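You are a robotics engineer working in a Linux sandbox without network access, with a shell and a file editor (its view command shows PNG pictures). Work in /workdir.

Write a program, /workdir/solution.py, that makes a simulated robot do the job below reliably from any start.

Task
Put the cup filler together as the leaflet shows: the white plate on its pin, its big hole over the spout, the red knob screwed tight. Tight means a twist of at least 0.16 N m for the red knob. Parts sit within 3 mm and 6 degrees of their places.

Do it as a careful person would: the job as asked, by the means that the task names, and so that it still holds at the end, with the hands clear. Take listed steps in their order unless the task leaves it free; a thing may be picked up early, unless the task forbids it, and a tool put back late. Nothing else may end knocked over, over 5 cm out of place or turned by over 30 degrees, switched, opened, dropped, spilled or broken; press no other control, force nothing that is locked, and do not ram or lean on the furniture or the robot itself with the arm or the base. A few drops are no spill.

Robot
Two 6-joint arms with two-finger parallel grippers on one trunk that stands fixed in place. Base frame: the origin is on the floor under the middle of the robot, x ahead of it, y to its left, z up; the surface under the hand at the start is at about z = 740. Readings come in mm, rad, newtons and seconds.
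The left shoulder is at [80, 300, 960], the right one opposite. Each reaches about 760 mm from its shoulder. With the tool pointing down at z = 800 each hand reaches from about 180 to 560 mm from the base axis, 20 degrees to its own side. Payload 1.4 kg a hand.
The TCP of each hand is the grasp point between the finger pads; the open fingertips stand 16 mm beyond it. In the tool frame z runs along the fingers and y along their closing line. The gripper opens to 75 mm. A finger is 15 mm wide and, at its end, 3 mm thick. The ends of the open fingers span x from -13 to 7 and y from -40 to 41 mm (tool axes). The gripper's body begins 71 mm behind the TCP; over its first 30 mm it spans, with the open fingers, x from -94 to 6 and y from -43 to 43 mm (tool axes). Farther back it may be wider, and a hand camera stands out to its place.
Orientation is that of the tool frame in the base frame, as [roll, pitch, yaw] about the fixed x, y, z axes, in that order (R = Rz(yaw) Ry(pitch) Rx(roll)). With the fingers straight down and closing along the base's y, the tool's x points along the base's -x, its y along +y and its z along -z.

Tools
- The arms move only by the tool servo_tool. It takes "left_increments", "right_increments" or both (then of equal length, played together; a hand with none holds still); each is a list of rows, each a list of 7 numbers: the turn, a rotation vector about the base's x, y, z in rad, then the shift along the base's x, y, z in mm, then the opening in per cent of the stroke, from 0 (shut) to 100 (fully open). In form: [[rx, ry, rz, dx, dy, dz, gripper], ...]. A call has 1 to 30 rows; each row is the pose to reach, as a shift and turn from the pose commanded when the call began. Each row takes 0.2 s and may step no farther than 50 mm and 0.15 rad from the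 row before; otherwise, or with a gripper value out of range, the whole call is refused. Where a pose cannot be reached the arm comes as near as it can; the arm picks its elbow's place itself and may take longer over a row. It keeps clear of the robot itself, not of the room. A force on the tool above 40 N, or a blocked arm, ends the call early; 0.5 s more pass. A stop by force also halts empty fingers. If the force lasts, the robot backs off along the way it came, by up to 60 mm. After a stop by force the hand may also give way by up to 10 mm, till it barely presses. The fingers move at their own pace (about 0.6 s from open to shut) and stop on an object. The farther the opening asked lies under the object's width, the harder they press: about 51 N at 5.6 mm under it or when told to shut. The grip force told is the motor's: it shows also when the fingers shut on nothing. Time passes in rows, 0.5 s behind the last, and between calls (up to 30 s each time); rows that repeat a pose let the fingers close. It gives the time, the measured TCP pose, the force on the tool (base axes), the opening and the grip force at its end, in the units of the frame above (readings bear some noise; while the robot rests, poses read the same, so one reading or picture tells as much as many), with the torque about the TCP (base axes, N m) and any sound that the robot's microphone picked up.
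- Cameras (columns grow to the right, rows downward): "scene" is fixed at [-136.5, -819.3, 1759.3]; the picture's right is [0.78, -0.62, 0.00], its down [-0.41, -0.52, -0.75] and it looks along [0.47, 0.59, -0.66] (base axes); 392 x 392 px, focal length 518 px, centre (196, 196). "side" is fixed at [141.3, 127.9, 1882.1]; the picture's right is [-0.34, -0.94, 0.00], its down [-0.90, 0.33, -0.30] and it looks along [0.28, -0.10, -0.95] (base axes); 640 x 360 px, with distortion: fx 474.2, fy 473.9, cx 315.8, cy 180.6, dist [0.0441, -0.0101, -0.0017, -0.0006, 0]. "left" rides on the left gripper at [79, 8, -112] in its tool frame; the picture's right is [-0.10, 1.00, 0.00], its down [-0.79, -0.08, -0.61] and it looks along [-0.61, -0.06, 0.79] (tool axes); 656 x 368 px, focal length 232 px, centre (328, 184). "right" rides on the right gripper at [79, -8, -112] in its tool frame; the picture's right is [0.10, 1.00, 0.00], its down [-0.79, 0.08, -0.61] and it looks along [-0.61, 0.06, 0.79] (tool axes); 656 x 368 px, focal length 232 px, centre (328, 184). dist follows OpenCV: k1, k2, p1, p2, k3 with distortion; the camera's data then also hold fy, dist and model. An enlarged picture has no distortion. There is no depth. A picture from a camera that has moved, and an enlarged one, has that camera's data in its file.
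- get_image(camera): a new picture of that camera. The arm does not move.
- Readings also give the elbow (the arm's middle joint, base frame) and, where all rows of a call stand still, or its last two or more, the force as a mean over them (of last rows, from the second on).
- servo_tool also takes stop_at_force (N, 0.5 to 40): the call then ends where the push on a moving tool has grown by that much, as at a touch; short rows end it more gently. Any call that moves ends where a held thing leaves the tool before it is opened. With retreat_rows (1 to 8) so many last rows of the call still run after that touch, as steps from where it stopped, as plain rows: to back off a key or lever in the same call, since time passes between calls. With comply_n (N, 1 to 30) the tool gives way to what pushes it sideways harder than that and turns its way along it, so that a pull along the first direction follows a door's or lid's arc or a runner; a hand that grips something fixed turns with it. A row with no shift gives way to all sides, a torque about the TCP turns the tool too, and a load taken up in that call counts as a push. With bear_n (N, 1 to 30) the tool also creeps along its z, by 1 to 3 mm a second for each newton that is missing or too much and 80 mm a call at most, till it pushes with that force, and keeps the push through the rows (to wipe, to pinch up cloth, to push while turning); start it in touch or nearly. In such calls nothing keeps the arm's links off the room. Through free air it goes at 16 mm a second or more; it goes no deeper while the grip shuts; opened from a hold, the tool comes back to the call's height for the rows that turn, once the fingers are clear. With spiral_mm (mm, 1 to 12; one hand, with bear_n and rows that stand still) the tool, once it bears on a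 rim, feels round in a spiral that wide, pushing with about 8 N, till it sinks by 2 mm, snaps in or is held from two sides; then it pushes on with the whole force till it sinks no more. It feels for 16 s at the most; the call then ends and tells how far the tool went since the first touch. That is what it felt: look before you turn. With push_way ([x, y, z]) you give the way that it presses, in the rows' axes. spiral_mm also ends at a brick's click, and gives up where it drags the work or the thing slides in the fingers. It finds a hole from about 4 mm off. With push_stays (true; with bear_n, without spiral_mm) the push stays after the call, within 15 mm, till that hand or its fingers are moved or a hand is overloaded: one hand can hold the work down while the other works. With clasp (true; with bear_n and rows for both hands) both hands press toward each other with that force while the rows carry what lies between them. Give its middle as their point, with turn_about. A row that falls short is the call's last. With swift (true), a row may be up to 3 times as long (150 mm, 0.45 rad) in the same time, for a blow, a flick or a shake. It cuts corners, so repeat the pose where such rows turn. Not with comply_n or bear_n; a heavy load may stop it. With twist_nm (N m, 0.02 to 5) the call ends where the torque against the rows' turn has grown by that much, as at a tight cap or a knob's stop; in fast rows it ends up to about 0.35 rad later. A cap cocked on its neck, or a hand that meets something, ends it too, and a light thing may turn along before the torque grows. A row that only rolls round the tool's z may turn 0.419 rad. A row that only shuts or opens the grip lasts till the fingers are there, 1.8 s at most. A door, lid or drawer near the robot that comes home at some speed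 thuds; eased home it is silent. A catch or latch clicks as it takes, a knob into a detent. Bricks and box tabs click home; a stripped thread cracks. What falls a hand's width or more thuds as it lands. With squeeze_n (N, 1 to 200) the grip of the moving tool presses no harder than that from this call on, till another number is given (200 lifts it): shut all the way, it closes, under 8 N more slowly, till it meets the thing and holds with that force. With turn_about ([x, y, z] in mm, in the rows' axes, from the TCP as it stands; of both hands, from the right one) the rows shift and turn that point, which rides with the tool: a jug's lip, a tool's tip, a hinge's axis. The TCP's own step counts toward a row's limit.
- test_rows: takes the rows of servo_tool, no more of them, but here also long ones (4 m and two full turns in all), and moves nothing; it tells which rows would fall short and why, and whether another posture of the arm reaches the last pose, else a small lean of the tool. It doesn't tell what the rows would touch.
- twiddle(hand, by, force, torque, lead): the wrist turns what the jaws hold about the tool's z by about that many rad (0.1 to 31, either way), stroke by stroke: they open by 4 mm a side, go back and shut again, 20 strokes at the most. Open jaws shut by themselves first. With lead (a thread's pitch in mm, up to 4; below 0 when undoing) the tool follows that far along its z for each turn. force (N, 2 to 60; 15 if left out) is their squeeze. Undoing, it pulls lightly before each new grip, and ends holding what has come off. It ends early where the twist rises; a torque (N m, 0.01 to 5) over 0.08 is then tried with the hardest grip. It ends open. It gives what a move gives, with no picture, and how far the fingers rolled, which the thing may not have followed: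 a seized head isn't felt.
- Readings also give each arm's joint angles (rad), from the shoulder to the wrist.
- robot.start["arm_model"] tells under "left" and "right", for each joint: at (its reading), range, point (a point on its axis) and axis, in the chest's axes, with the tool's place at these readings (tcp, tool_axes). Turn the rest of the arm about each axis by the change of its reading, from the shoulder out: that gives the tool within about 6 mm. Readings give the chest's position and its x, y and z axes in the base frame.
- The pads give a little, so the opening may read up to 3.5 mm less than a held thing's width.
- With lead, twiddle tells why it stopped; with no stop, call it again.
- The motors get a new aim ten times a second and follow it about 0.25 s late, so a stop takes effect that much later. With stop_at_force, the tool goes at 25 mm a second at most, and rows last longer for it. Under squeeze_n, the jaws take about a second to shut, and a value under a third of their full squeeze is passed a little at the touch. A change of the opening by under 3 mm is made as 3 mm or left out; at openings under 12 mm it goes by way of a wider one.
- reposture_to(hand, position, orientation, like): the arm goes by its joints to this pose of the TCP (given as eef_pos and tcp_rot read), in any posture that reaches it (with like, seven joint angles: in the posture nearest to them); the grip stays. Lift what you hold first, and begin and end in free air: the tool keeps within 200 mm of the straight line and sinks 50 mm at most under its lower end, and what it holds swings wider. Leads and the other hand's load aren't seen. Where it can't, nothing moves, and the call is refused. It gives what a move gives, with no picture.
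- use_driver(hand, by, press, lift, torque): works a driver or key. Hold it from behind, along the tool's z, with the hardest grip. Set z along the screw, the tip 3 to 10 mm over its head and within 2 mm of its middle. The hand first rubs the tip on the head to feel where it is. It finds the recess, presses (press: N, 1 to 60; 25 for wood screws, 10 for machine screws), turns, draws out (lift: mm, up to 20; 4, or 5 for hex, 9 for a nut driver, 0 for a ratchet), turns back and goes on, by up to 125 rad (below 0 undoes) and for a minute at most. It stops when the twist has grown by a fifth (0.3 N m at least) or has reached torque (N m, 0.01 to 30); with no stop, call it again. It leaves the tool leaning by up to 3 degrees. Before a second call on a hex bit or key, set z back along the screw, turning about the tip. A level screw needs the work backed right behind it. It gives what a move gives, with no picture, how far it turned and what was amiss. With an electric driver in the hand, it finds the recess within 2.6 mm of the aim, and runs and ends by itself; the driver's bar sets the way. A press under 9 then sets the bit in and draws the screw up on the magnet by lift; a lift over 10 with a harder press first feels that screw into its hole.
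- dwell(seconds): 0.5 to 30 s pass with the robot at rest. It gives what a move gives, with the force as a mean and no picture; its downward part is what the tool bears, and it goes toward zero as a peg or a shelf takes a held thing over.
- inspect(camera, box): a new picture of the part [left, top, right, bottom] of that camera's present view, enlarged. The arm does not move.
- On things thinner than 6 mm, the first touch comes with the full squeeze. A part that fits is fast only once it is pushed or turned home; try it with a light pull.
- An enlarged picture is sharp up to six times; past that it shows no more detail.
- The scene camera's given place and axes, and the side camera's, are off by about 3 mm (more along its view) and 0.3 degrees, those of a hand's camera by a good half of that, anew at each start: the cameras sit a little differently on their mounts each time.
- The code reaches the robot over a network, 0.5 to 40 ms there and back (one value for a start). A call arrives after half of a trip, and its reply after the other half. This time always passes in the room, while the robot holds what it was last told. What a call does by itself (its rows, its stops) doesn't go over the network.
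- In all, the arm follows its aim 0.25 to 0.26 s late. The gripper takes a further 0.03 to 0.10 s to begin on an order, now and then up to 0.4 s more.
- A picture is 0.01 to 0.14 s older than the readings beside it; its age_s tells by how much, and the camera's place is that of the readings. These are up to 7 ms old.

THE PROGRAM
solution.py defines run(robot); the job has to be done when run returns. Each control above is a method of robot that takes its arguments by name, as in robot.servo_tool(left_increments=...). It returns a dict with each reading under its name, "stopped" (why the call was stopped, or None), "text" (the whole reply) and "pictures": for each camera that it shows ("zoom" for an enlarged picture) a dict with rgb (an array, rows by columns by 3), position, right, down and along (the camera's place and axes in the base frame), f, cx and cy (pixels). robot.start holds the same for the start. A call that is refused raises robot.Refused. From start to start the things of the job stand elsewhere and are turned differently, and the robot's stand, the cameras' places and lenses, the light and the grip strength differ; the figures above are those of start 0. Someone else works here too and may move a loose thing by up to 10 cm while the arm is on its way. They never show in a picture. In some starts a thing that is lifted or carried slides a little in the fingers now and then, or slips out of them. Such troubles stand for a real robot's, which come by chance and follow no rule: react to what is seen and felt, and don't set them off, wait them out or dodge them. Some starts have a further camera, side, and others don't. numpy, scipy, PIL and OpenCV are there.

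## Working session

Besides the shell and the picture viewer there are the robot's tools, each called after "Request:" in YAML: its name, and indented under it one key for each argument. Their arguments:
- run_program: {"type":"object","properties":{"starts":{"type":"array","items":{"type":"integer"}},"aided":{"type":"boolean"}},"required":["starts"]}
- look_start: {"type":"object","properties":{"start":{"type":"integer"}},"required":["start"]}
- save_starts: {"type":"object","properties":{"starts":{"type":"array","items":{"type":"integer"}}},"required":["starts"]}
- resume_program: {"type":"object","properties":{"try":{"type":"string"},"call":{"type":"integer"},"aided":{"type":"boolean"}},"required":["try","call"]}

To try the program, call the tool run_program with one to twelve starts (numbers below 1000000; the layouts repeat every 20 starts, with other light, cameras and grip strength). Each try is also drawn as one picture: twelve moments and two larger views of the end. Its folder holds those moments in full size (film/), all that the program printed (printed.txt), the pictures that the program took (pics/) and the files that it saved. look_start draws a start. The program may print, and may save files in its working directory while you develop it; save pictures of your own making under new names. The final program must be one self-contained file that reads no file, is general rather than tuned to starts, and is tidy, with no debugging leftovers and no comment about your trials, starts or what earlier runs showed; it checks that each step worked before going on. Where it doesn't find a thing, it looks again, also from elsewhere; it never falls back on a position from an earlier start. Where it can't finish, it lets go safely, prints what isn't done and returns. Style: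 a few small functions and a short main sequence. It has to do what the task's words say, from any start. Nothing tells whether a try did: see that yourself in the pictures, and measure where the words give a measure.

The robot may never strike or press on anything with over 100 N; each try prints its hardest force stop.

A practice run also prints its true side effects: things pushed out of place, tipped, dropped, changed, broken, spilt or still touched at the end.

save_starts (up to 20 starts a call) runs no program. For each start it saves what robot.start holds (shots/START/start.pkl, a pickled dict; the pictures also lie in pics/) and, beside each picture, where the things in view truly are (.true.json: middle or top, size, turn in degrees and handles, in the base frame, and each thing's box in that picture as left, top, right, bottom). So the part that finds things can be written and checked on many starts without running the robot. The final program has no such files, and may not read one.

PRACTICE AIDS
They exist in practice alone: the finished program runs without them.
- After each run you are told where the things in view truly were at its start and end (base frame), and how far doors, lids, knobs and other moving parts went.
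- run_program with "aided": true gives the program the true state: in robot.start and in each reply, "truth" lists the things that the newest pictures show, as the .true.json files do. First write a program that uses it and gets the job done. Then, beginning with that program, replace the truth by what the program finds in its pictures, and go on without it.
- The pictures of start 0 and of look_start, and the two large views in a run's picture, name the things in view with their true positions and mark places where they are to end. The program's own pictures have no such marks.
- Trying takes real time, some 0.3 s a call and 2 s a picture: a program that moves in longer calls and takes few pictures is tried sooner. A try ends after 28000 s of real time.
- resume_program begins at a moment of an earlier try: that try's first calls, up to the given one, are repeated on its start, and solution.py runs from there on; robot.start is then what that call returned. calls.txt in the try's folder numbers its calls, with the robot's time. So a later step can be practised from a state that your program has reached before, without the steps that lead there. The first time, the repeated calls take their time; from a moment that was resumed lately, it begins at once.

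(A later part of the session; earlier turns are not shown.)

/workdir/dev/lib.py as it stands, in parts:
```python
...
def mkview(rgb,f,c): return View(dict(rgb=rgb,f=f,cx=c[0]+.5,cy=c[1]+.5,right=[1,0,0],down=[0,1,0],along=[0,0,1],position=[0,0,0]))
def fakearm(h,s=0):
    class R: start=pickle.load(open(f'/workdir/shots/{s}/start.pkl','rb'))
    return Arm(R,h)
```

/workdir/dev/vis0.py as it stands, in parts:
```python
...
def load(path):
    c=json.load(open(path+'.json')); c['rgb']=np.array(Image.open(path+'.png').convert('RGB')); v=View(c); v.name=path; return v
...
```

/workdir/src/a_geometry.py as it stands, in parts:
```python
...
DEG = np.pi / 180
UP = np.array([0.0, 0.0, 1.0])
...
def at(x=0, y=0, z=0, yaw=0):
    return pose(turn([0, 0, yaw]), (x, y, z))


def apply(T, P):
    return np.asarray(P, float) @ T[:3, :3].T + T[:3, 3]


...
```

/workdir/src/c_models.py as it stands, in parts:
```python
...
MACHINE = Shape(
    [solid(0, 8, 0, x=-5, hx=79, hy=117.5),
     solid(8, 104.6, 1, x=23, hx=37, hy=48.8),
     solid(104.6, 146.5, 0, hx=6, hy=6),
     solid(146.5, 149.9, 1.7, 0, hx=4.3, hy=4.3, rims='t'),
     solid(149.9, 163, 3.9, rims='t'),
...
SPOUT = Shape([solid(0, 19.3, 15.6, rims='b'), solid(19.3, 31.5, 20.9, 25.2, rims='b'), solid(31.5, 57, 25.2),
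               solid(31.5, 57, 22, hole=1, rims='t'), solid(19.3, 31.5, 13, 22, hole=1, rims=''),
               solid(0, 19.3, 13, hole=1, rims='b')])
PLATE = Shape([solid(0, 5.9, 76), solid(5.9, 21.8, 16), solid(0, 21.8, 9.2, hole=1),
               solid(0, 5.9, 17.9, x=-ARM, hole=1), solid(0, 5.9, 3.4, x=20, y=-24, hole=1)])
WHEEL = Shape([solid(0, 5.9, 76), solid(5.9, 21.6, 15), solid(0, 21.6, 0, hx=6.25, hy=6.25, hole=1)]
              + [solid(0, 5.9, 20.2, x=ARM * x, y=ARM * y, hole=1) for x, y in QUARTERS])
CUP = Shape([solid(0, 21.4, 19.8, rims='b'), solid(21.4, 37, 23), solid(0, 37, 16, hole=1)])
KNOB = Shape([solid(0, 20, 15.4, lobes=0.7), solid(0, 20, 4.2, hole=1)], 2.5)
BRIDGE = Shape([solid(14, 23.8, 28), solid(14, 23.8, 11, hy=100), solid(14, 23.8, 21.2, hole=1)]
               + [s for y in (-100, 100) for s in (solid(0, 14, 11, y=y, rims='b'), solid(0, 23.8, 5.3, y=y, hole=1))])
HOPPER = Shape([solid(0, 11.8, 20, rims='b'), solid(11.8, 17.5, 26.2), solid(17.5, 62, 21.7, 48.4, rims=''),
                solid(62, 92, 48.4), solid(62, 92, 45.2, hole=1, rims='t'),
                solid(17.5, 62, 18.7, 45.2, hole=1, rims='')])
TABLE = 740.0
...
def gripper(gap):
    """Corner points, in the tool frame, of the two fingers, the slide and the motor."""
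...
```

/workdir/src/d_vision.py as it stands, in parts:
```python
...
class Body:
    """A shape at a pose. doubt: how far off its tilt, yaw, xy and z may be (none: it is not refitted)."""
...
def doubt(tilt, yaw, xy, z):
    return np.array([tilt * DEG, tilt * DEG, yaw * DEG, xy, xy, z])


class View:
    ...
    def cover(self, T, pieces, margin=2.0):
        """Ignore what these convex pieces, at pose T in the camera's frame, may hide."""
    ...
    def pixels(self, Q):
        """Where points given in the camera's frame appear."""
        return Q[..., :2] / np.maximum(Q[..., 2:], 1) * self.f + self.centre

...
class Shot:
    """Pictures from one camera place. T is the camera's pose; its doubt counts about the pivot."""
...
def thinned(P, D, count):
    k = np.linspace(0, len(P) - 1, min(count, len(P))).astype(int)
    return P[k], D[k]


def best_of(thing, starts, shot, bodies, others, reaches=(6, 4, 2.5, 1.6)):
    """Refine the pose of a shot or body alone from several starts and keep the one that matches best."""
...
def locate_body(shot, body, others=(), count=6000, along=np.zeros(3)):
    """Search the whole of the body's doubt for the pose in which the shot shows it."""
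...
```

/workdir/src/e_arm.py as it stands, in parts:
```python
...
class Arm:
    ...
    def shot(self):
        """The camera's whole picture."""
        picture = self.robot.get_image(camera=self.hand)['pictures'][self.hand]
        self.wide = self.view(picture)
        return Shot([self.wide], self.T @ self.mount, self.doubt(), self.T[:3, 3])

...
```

View /workdir/pics/m.png

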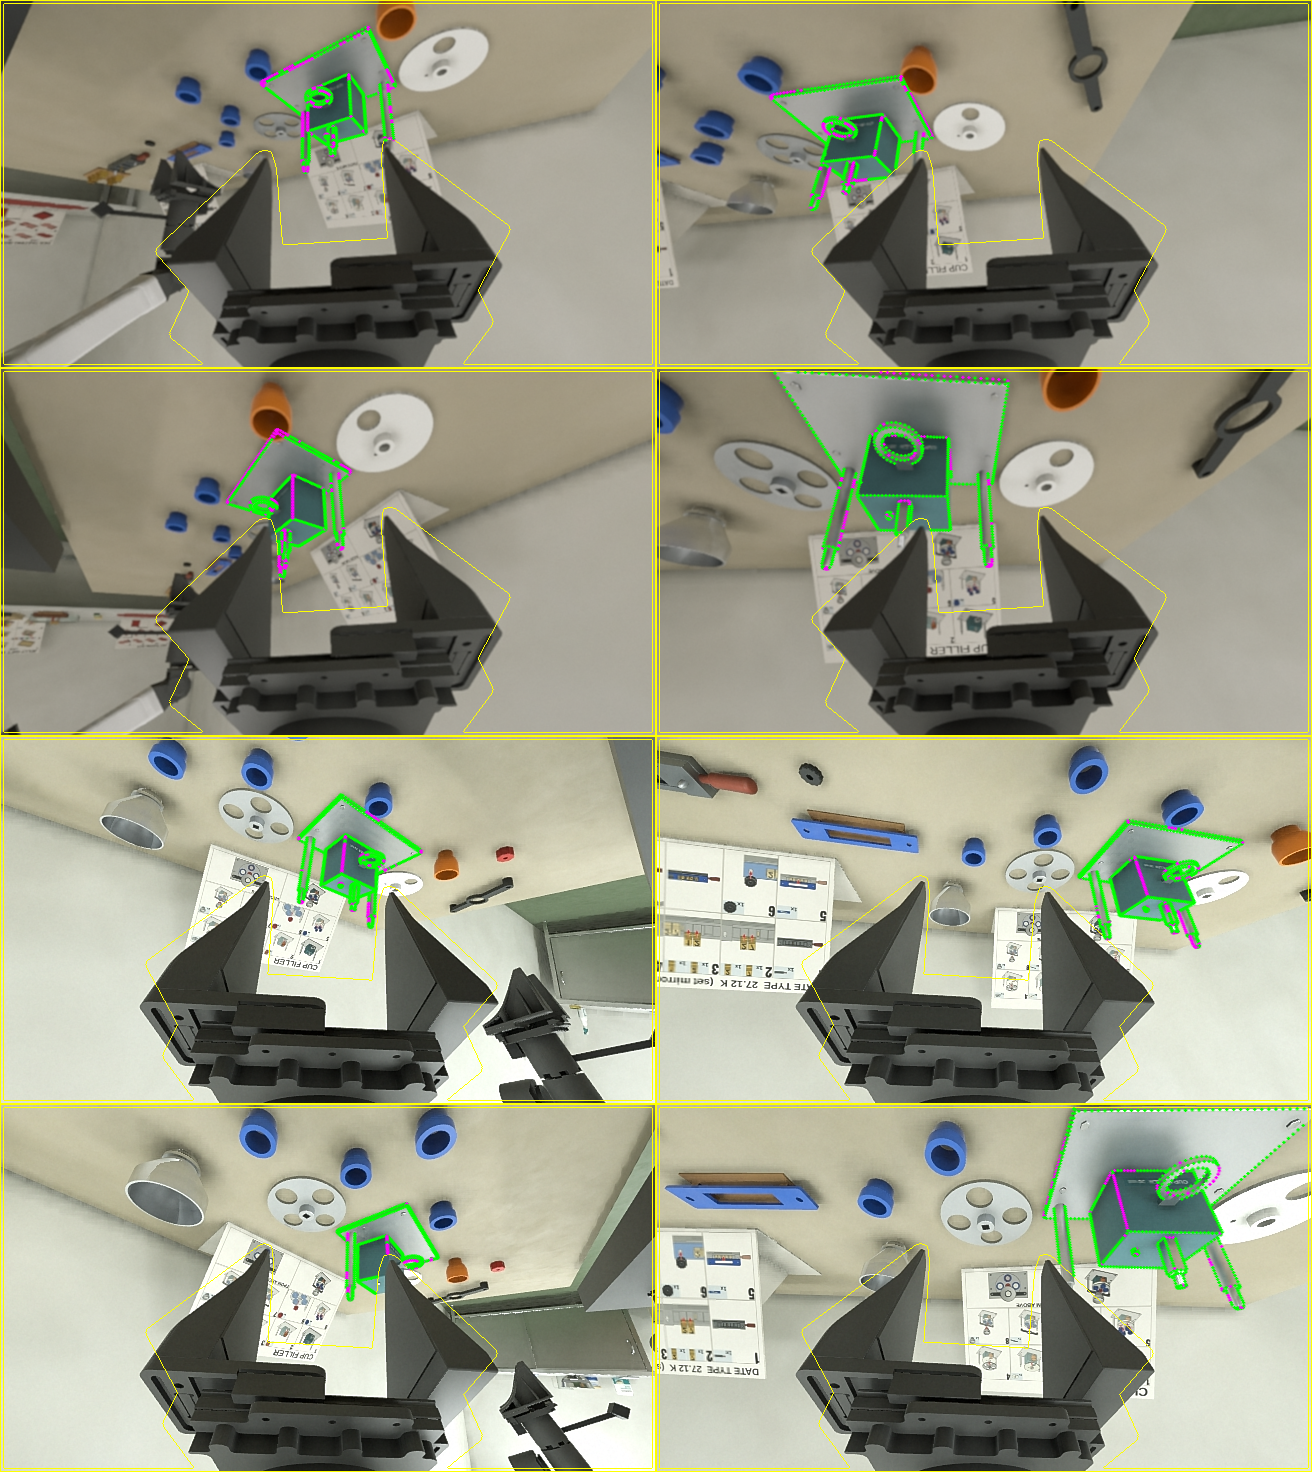

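```bash
cd /workdir; cat >> src/c_models.py <<'E'


class Kind:
    """A kind of part. period: the turn after which it looks the same (0: any). colour: test on r, g, b
    relative to the table. radius, height: where the fingers pinch it; offset: how far from its axis."""

    def __init__(self, name, shape, count, period, colour, radius, height, offset=0.0):
        self.name, self.shape, self.count, self.period, self.colour = name, shape, count, period * DEG, colour
        self.radius, self.height, self.offset = radius, height, offset
        self.size = norm(shape.P[:, :2], axis=1).max()


def grey(r, g, b):
    return (b > 1.06 * r) & (b < 1.7 * r) & (g > 0.35)


KINDS = SPOUT_KIND, PLATE_KIND, WHEEL_KIND, CUP_KIND, KNOB_KIND, BRIDGE_KIND, HOPPER_KIND = (
    Kind('spout', SPOUT, 1, 0, lambda r, g, b: (r > 1.2 * g) & (g > 1.35 * b), 25.2, 42),
    Kind('plate', PLATE, 1, 360, grey, 16, 15.5),
    Kind('wheel', WHEEL, 1, 90, grey, 15, 15.5),
    Kind('cup', CUP, 4, 0, lambda r, g, b: (b > 2 * r) & (b > 1.4 * g), 23, 30),
    Kind('knob', KNOB, 1, 45, lambda r, g, b: (r > 1.6 * g) & (g < 1.35 * b), 16, 10.5),
    Kind('bridge', BRIDGE, 1, 180, lambda r, g, b: (r < 0.62) & (b < 0.8) & (b < 1.8 * r), 28, 16),
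    Kind('hopper', HOPPER, 1, 0, grey, 1.6, 75, 46.8))
E
cat > src/f_scene.py <<'E'
# ---------------------------------------------------------------- finding things

GRID = np.mgrid[180:860:5, -640:640:5].reshape(2, -1).T.astype(float)
ON_TABLE = doubt(0.05, 10, 8, 0.1)


class Part(Body):
    def __init__(self, kind, T):
        super().__init__(kind.shape, T, ON_TABLE)
        self.kind = kind


def upright(xy, yaw):
    """Poses on the table."""
    T = np.tile(at(z=TABLE), (len(xy), 1, 1))
    T[:, :2, 3], T[:, :3, :3] = xy, Rotation.from_rotvec(np.outer(yaw, UP)).as_matrix()
    return T


def spot_machine(shot):
    """The machine as it stands before the shot's camera, found from the largest teal patch."""
    view = shot.views[0]
    r, g, b = np.moveaxis(view.smooth, 2, 0)
    teal = (g > 1.25 * r) & (b > 1.15 * r) & (b < 1.3 * g) & (g > 25) & view.free
    count, _, stats, middles = cv2.connectedComponentsWithStats(teal.astype(np.uint8))
    if count < 2 or stats[1:, 4].max() < 150:
        return None
    patch = 1 + stats[1:, 4].argmax()
    ray = shot.T[:3, :3] @ np.r_[(middles[patch] - view.centre) / view.f, 1]
    for area in (11000, 8000, 14000):
        way = ray * view.f * np.sqrt(area * norm(ray) / stats[patch, 4])
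        machine = Body(MACHINE, at(*(shot.T[:3, 3] + way - (20, 0, 60))), doubt(7, 8, 12, 12))
        if locate_body(shot, machine, count=50000, along=0.1 * way) > 0.5:
            return machine
    return None


def table_colours(view, camera):
    """The picture's r, g and b relative to the table's."""
    Q = apply(inv(camera), np.c_[GRID[::7], np.full(len(GRID[::7]), TABLE)])
    index = view.index(view.pixels(Q))
    shown = view.free[index] & (Q[:, 2] > 50) & (GRID[::7, 0] > 280) & (GRID[::7, 0] < 700)
    return np.moveaxis(view.smooth / np.median(view.smooth[index][shown], axis=0), 2, 0)


def spot_parts(shot, kind, colours, others):
    """Places on the table where the shot seems to show a part of this kind."""
    view, back = shot.views[0], inv(shot.T)
    mask = cv2.dilate((kind.colour(*colours) & view.free).astype(np.uint8), np.ones((3, 3)))
    near = cv2.dilate(mask, np.ones((25, 25))) & view.free
    Q = apply(back, np.c_[GRID, np.full(len(GRID), TABLE + kind.shape.height)])
    places = GRID[(near[view.index(view.pixels(Q))] > 0) & (Q[:, 2] > 50) & (norm(Q, axis=1) < 650)]
    yaws = np.arange(0, max(kind.period, 0.01), 6.5 / min(kind.size, 111 if kind is BRIDGE_KIND else 40))
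    poses = back @ upright(np.repeat(places, len(yaws), 0), np.tile(yaws, len(places)))
    P, D = thinned(*kind.shape.tops, 70)
    coloured = mask[view.index(view.pixels(P[3::7] @ poses[:, :3, :3].transpose(0, 2, 1) + poses[:, None, :3, 3]))]
    poses, found = poses[coloured.mean(1) > 0.55], []
    support = view.support(poses, P, D, 4) if len(poses) else np.zeros(0)
    while len(poses) and support.max() > 0.06 and len(found) < kind.count + 2:
        part = Part(kind, shot.T @ poses[support.argmax()])
        apart = norm(poses[:, :3, 3] - poses[support.argmax(), :3, 3], axis=1) > 20
        poses, support = poses[apart], support[apart]
        best_of(part, [part.T], shot, [part], others, (5, 3, 2, 1.6))
        found.append(part)
    return found
E
cd dev; cat > t10.py <<'E'
from lib import *
A={h:fakearm(h) for h in('left','right')}
for s in(0,1,2,3,10):
    M,L=pickle.load(open(f'../runs/006_start{s}/log.pkl','rb')); MB=Body(MACHINE,M)
    tr=json.load(open(f'../shots/{s}/pics/000_side.true.json'))['things']
    res={}
    t=time.time()
    for r in L[:8]:
        h,C,views,g=r
        v=mkview(*views[0]).cover(inv(A[h].mount),gripper(g)); sh=Shot([v],C); col=table_colours(v,C)
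        for k in KINDS:
            for p in spot_parts(sh,k,col,[MB]):
                xy=p.T[:2,3]-M[:2,3]+[535,42]
                d=[(norm(xy-t_['centre'][:2]),t_['name']) for t_ in tr]
                ok=min(d)[0]<30 and k.name in min(d)[1].replace('cup wheel','wheel')
                key=(k.name,tuple(next(t_['centre'][:2] for t_ in tr if norm(xy-t_['centre'][:2])==min(d)[0])) if ok else 'BAD')
                if ok or p.match>.4: res.setdefault(key,[]).append(f'{p.match:.2f}/{p.seen}'+('' if ok else '@'+min(d)[1][-5:]*int(min(d)[0]<40)))
    print(s,time.time()-t)
    for k in sorted(res,key=str): print('  ',k[0],'BAD' if k[1]=='BAD' else '',*res[k])
E
python3 t10.py
```

```text
0 12.813878774642944
   bridge BAD 0.43/70@ 0.43/289@ 0.47/72@ 0.57/135@
   bridge  0.91/259 0.36/259 0.88/291 0.25/280
   cup BAD 0.51/152@g cup
   cup  0.71/148 0.77/146 0.88/80
   cup  0.69/149 0.25/147 0.70/148 0.24/150 0.22/150 0.70/152 0.73/152 0.30/150 0.92/63 0.75/145 0.75/147 0.75/148 0.23/145
   cup  0.67/149 0.33/150 0.67/152 0.29/150 0.76/148 0.77/147 0.80/146 0.15/147 0.88/117
   cup  0.72/146 0.75/148 0.93/69 0.75/148
   hopper  0.65/358 0.61/268 0.62/352 0.66/264
   knob  0.80/99 0.39/70 0.79/100 0.27/91 0.75/87 0.37/107 0.83/53 0.78/96
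   plate BAD 0.41/209@ 0.67/258@wheel 0.68/258@wheel 0.70/277@wheel 0.67/265@wheel 0.66/275@wheel
   plate  0.74/275 0.74/271 0.30/268 0.71/267 0.77/274 0.83/202
   spout  0.64/188 0.16/147 0.64/187 0.21/184 0.68/183 0.19/163 0.76/173 0.14/96 0.60/136 0.59/139
   wheel BAD 0.40/438@plate 0.44/318@plate
   wheel  0.88/417 0.22/362 0.86/417 0.32/408 0.87/438 0.34/437 0.84/446 0.88/438
1 11.394147872924805
   bridge BAD 0.42/139@
   bridge  0.85/256 0.79/219 0.21/211
   cup  0.57/150 0.78/148 0.82/143
   cup  0.57/147 0.60/146 0.57/150 0.75/146 0.24/146 0.74/147 0.78/149
   cup  0.50/150 0.25/150 0.76/144 0.21/134 0.81/145 0.82/148 0.78/147 0.15/137
   cup  0.79/134 0.80/147 0.79/144 0.20/103 0.80/147
   hopper  0.44/289 0.74/366 0.70/365 0.76/358
   knob  0.88/99 0.41/99
   plate BAD 0.58/242@wheel 0.70/275@wheel 0.47/275@wheel 0.77/260@wheel 0.42/253@wheel 0.74/261@wheel 0.71/271@wheel
   plate  0.71/274 0.29/274 0.22/274 0.70/274 0.32/275 0.26/268 0.70/273 0.21/266 0.22/264 0.73/274 0.83/171
   spout  0.63/122 0.56/184 0.13/182 0.59/183 0.13/167 0.46/69 0.67/200 0.67/137
   wheel BAD 0.75/22@ 0.42/334@
   wheel  0.79/414 0.31/384 0.90/436 0.35/437 0.90/415 0.42/428 0.90/440 0.34/438 0.92/437
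2 11.79980993270874
   bridge BAD 0.45/77@ 0.48/132@
   bridge  0.88/291 0.31/293 0.87/266 0.33/258
   cup  0.71/150
   cup  0.75/148 0.70/150 0.91/70 0.83/102 0.76/146 0.19/146
   cup  0.75/150 0.72/147 0.78/140 0.18/103
   cup  0.73/148
   hopper  0.63/362 0.61/339 0.63/350 0.59/277
   knob  0.84/99 0.33/87 0.85/76 0.65/97 0.34/91
   plate BAD 0.51/242@wheel 0.42/209@wheel 0.82/18@ 0.65/229@wheel 0.72/263@wheel 0.69/256@wheel 0.47/43@ 0.68/274@wheel 0.68/275@wheel
   plate  0.82/275 0.77/275 0.73/267 0.63/269 0.85/191
   spout  0.67/177 0.19/136 0.76/186 0.21/184 0.74/191 0.14/187 0.64/196 0.66/150 0.65/201 0.64/200
   wheel BAD 0.42/437@plate 0.41/437@plate 0.40/327@
   wheel  0.74/379 0.33/429 0.88/398 0.27/412 0.87/435 0.34/439 0.30/442 0.83/434 0.35/439 0.87/439 0.91/438
3 12.638614177703857
   bridge BAD 0.43/258@ 0.41/68@ 0.53/111@ 0.46/66@
   bridge  0.87/288 0.35/292 0.91/252 0.33/239
   cup  0.79/147 0.25/147 0.75/149 0.74/152 0.33/150 0.75/149 0.74/145 0.75/147 0.22/144
   cup  0.75/150 0.75/150 0.31/138 0.80/149 0.38/138 0.81/104 0.78/145 0.76/148 0.78/147 0.83/135
   cup  0.74/146 0.20/121 0.80/146 0.95/62 0.74/144
   cup  0.74/149 0.75/145 0.79/145 0.78/146 0.16/148 0.72/148
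   hopper BAD 0.51/164@
   hopper  0.68/364 0.60/270 0.76/353 0.63/256
   knob  0.85/96
   plate BAD 0.82/24@ 0.72/262@wheel 0.71/268@wheel 0.71/266@wheel 0.50/31@ 0.71/262@wheel 0.69/271@wheel
   plate  0.85/272 0.85/274 0.85/244 0.84/275 0.70/166
   spout  0.79/180 0.14/115 0.78/175 0.18/139 0.62/198 0.68/200
   wheel BAD 0.42/435@plate 0.45/440@plate 0.41/439@plate 0.43/261@plate
   wheel  0.92/433 0.33/429 0.88/434 0.35/438 0.86/436 0.36/437 0.89/443 0.28/440 0.90/438
10 11.799925327301025
   bridge BAD 0.40/55@ 0.49/116@
   bridge  0.92/253 0.89/211
   cup  0.66/150 0.26/149 0.22/149 0.80/147 0.86/124
   cup  0.70/145 0.18/146 0.68/148 0.22/147 0.16/148 0.68/148 0.26/150 0.21/150 0.77/145 0.73/147 0.76/150
   cup  0.88/71 0.81/147 0.85/121
   cup  0.74/150 0.24/148 0.72/150 0.81/148 0.19/130 0.75/149
   hopper BAD 0.53/153@
   hopper  0.55/352 0.55/276 0.62/368 0.62/367 0.65/283 0.59/367
   knob  0.91/39 0.81/98
   plate BAD 0.89/17@ 0.83/12@ 0.63/261@wheel 0.72/272@wheel 0.74/269@wheel 0.74/23@ 0.68/263@wheel 0.68/274@wheel
   plate  0.78/275 0.30/270 0.76/273 0.27/275 0.77/250 0.81/274 0.85/187
   spout  0.68/130 0.67/183 0.17/182 0.71/187 0.18/182 0.66/197 0.66/200 0.29/201 0.65/201
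   wheel BAD 0.53/27@ 0.41/439@plate 0.40/438@plate 0.45/296@plate
   wheel  0.81/433 0.26/432 0.91/438 0.31/440 0.89/439 0.35/437 0.86/443 0.28/438 0.89/437
```

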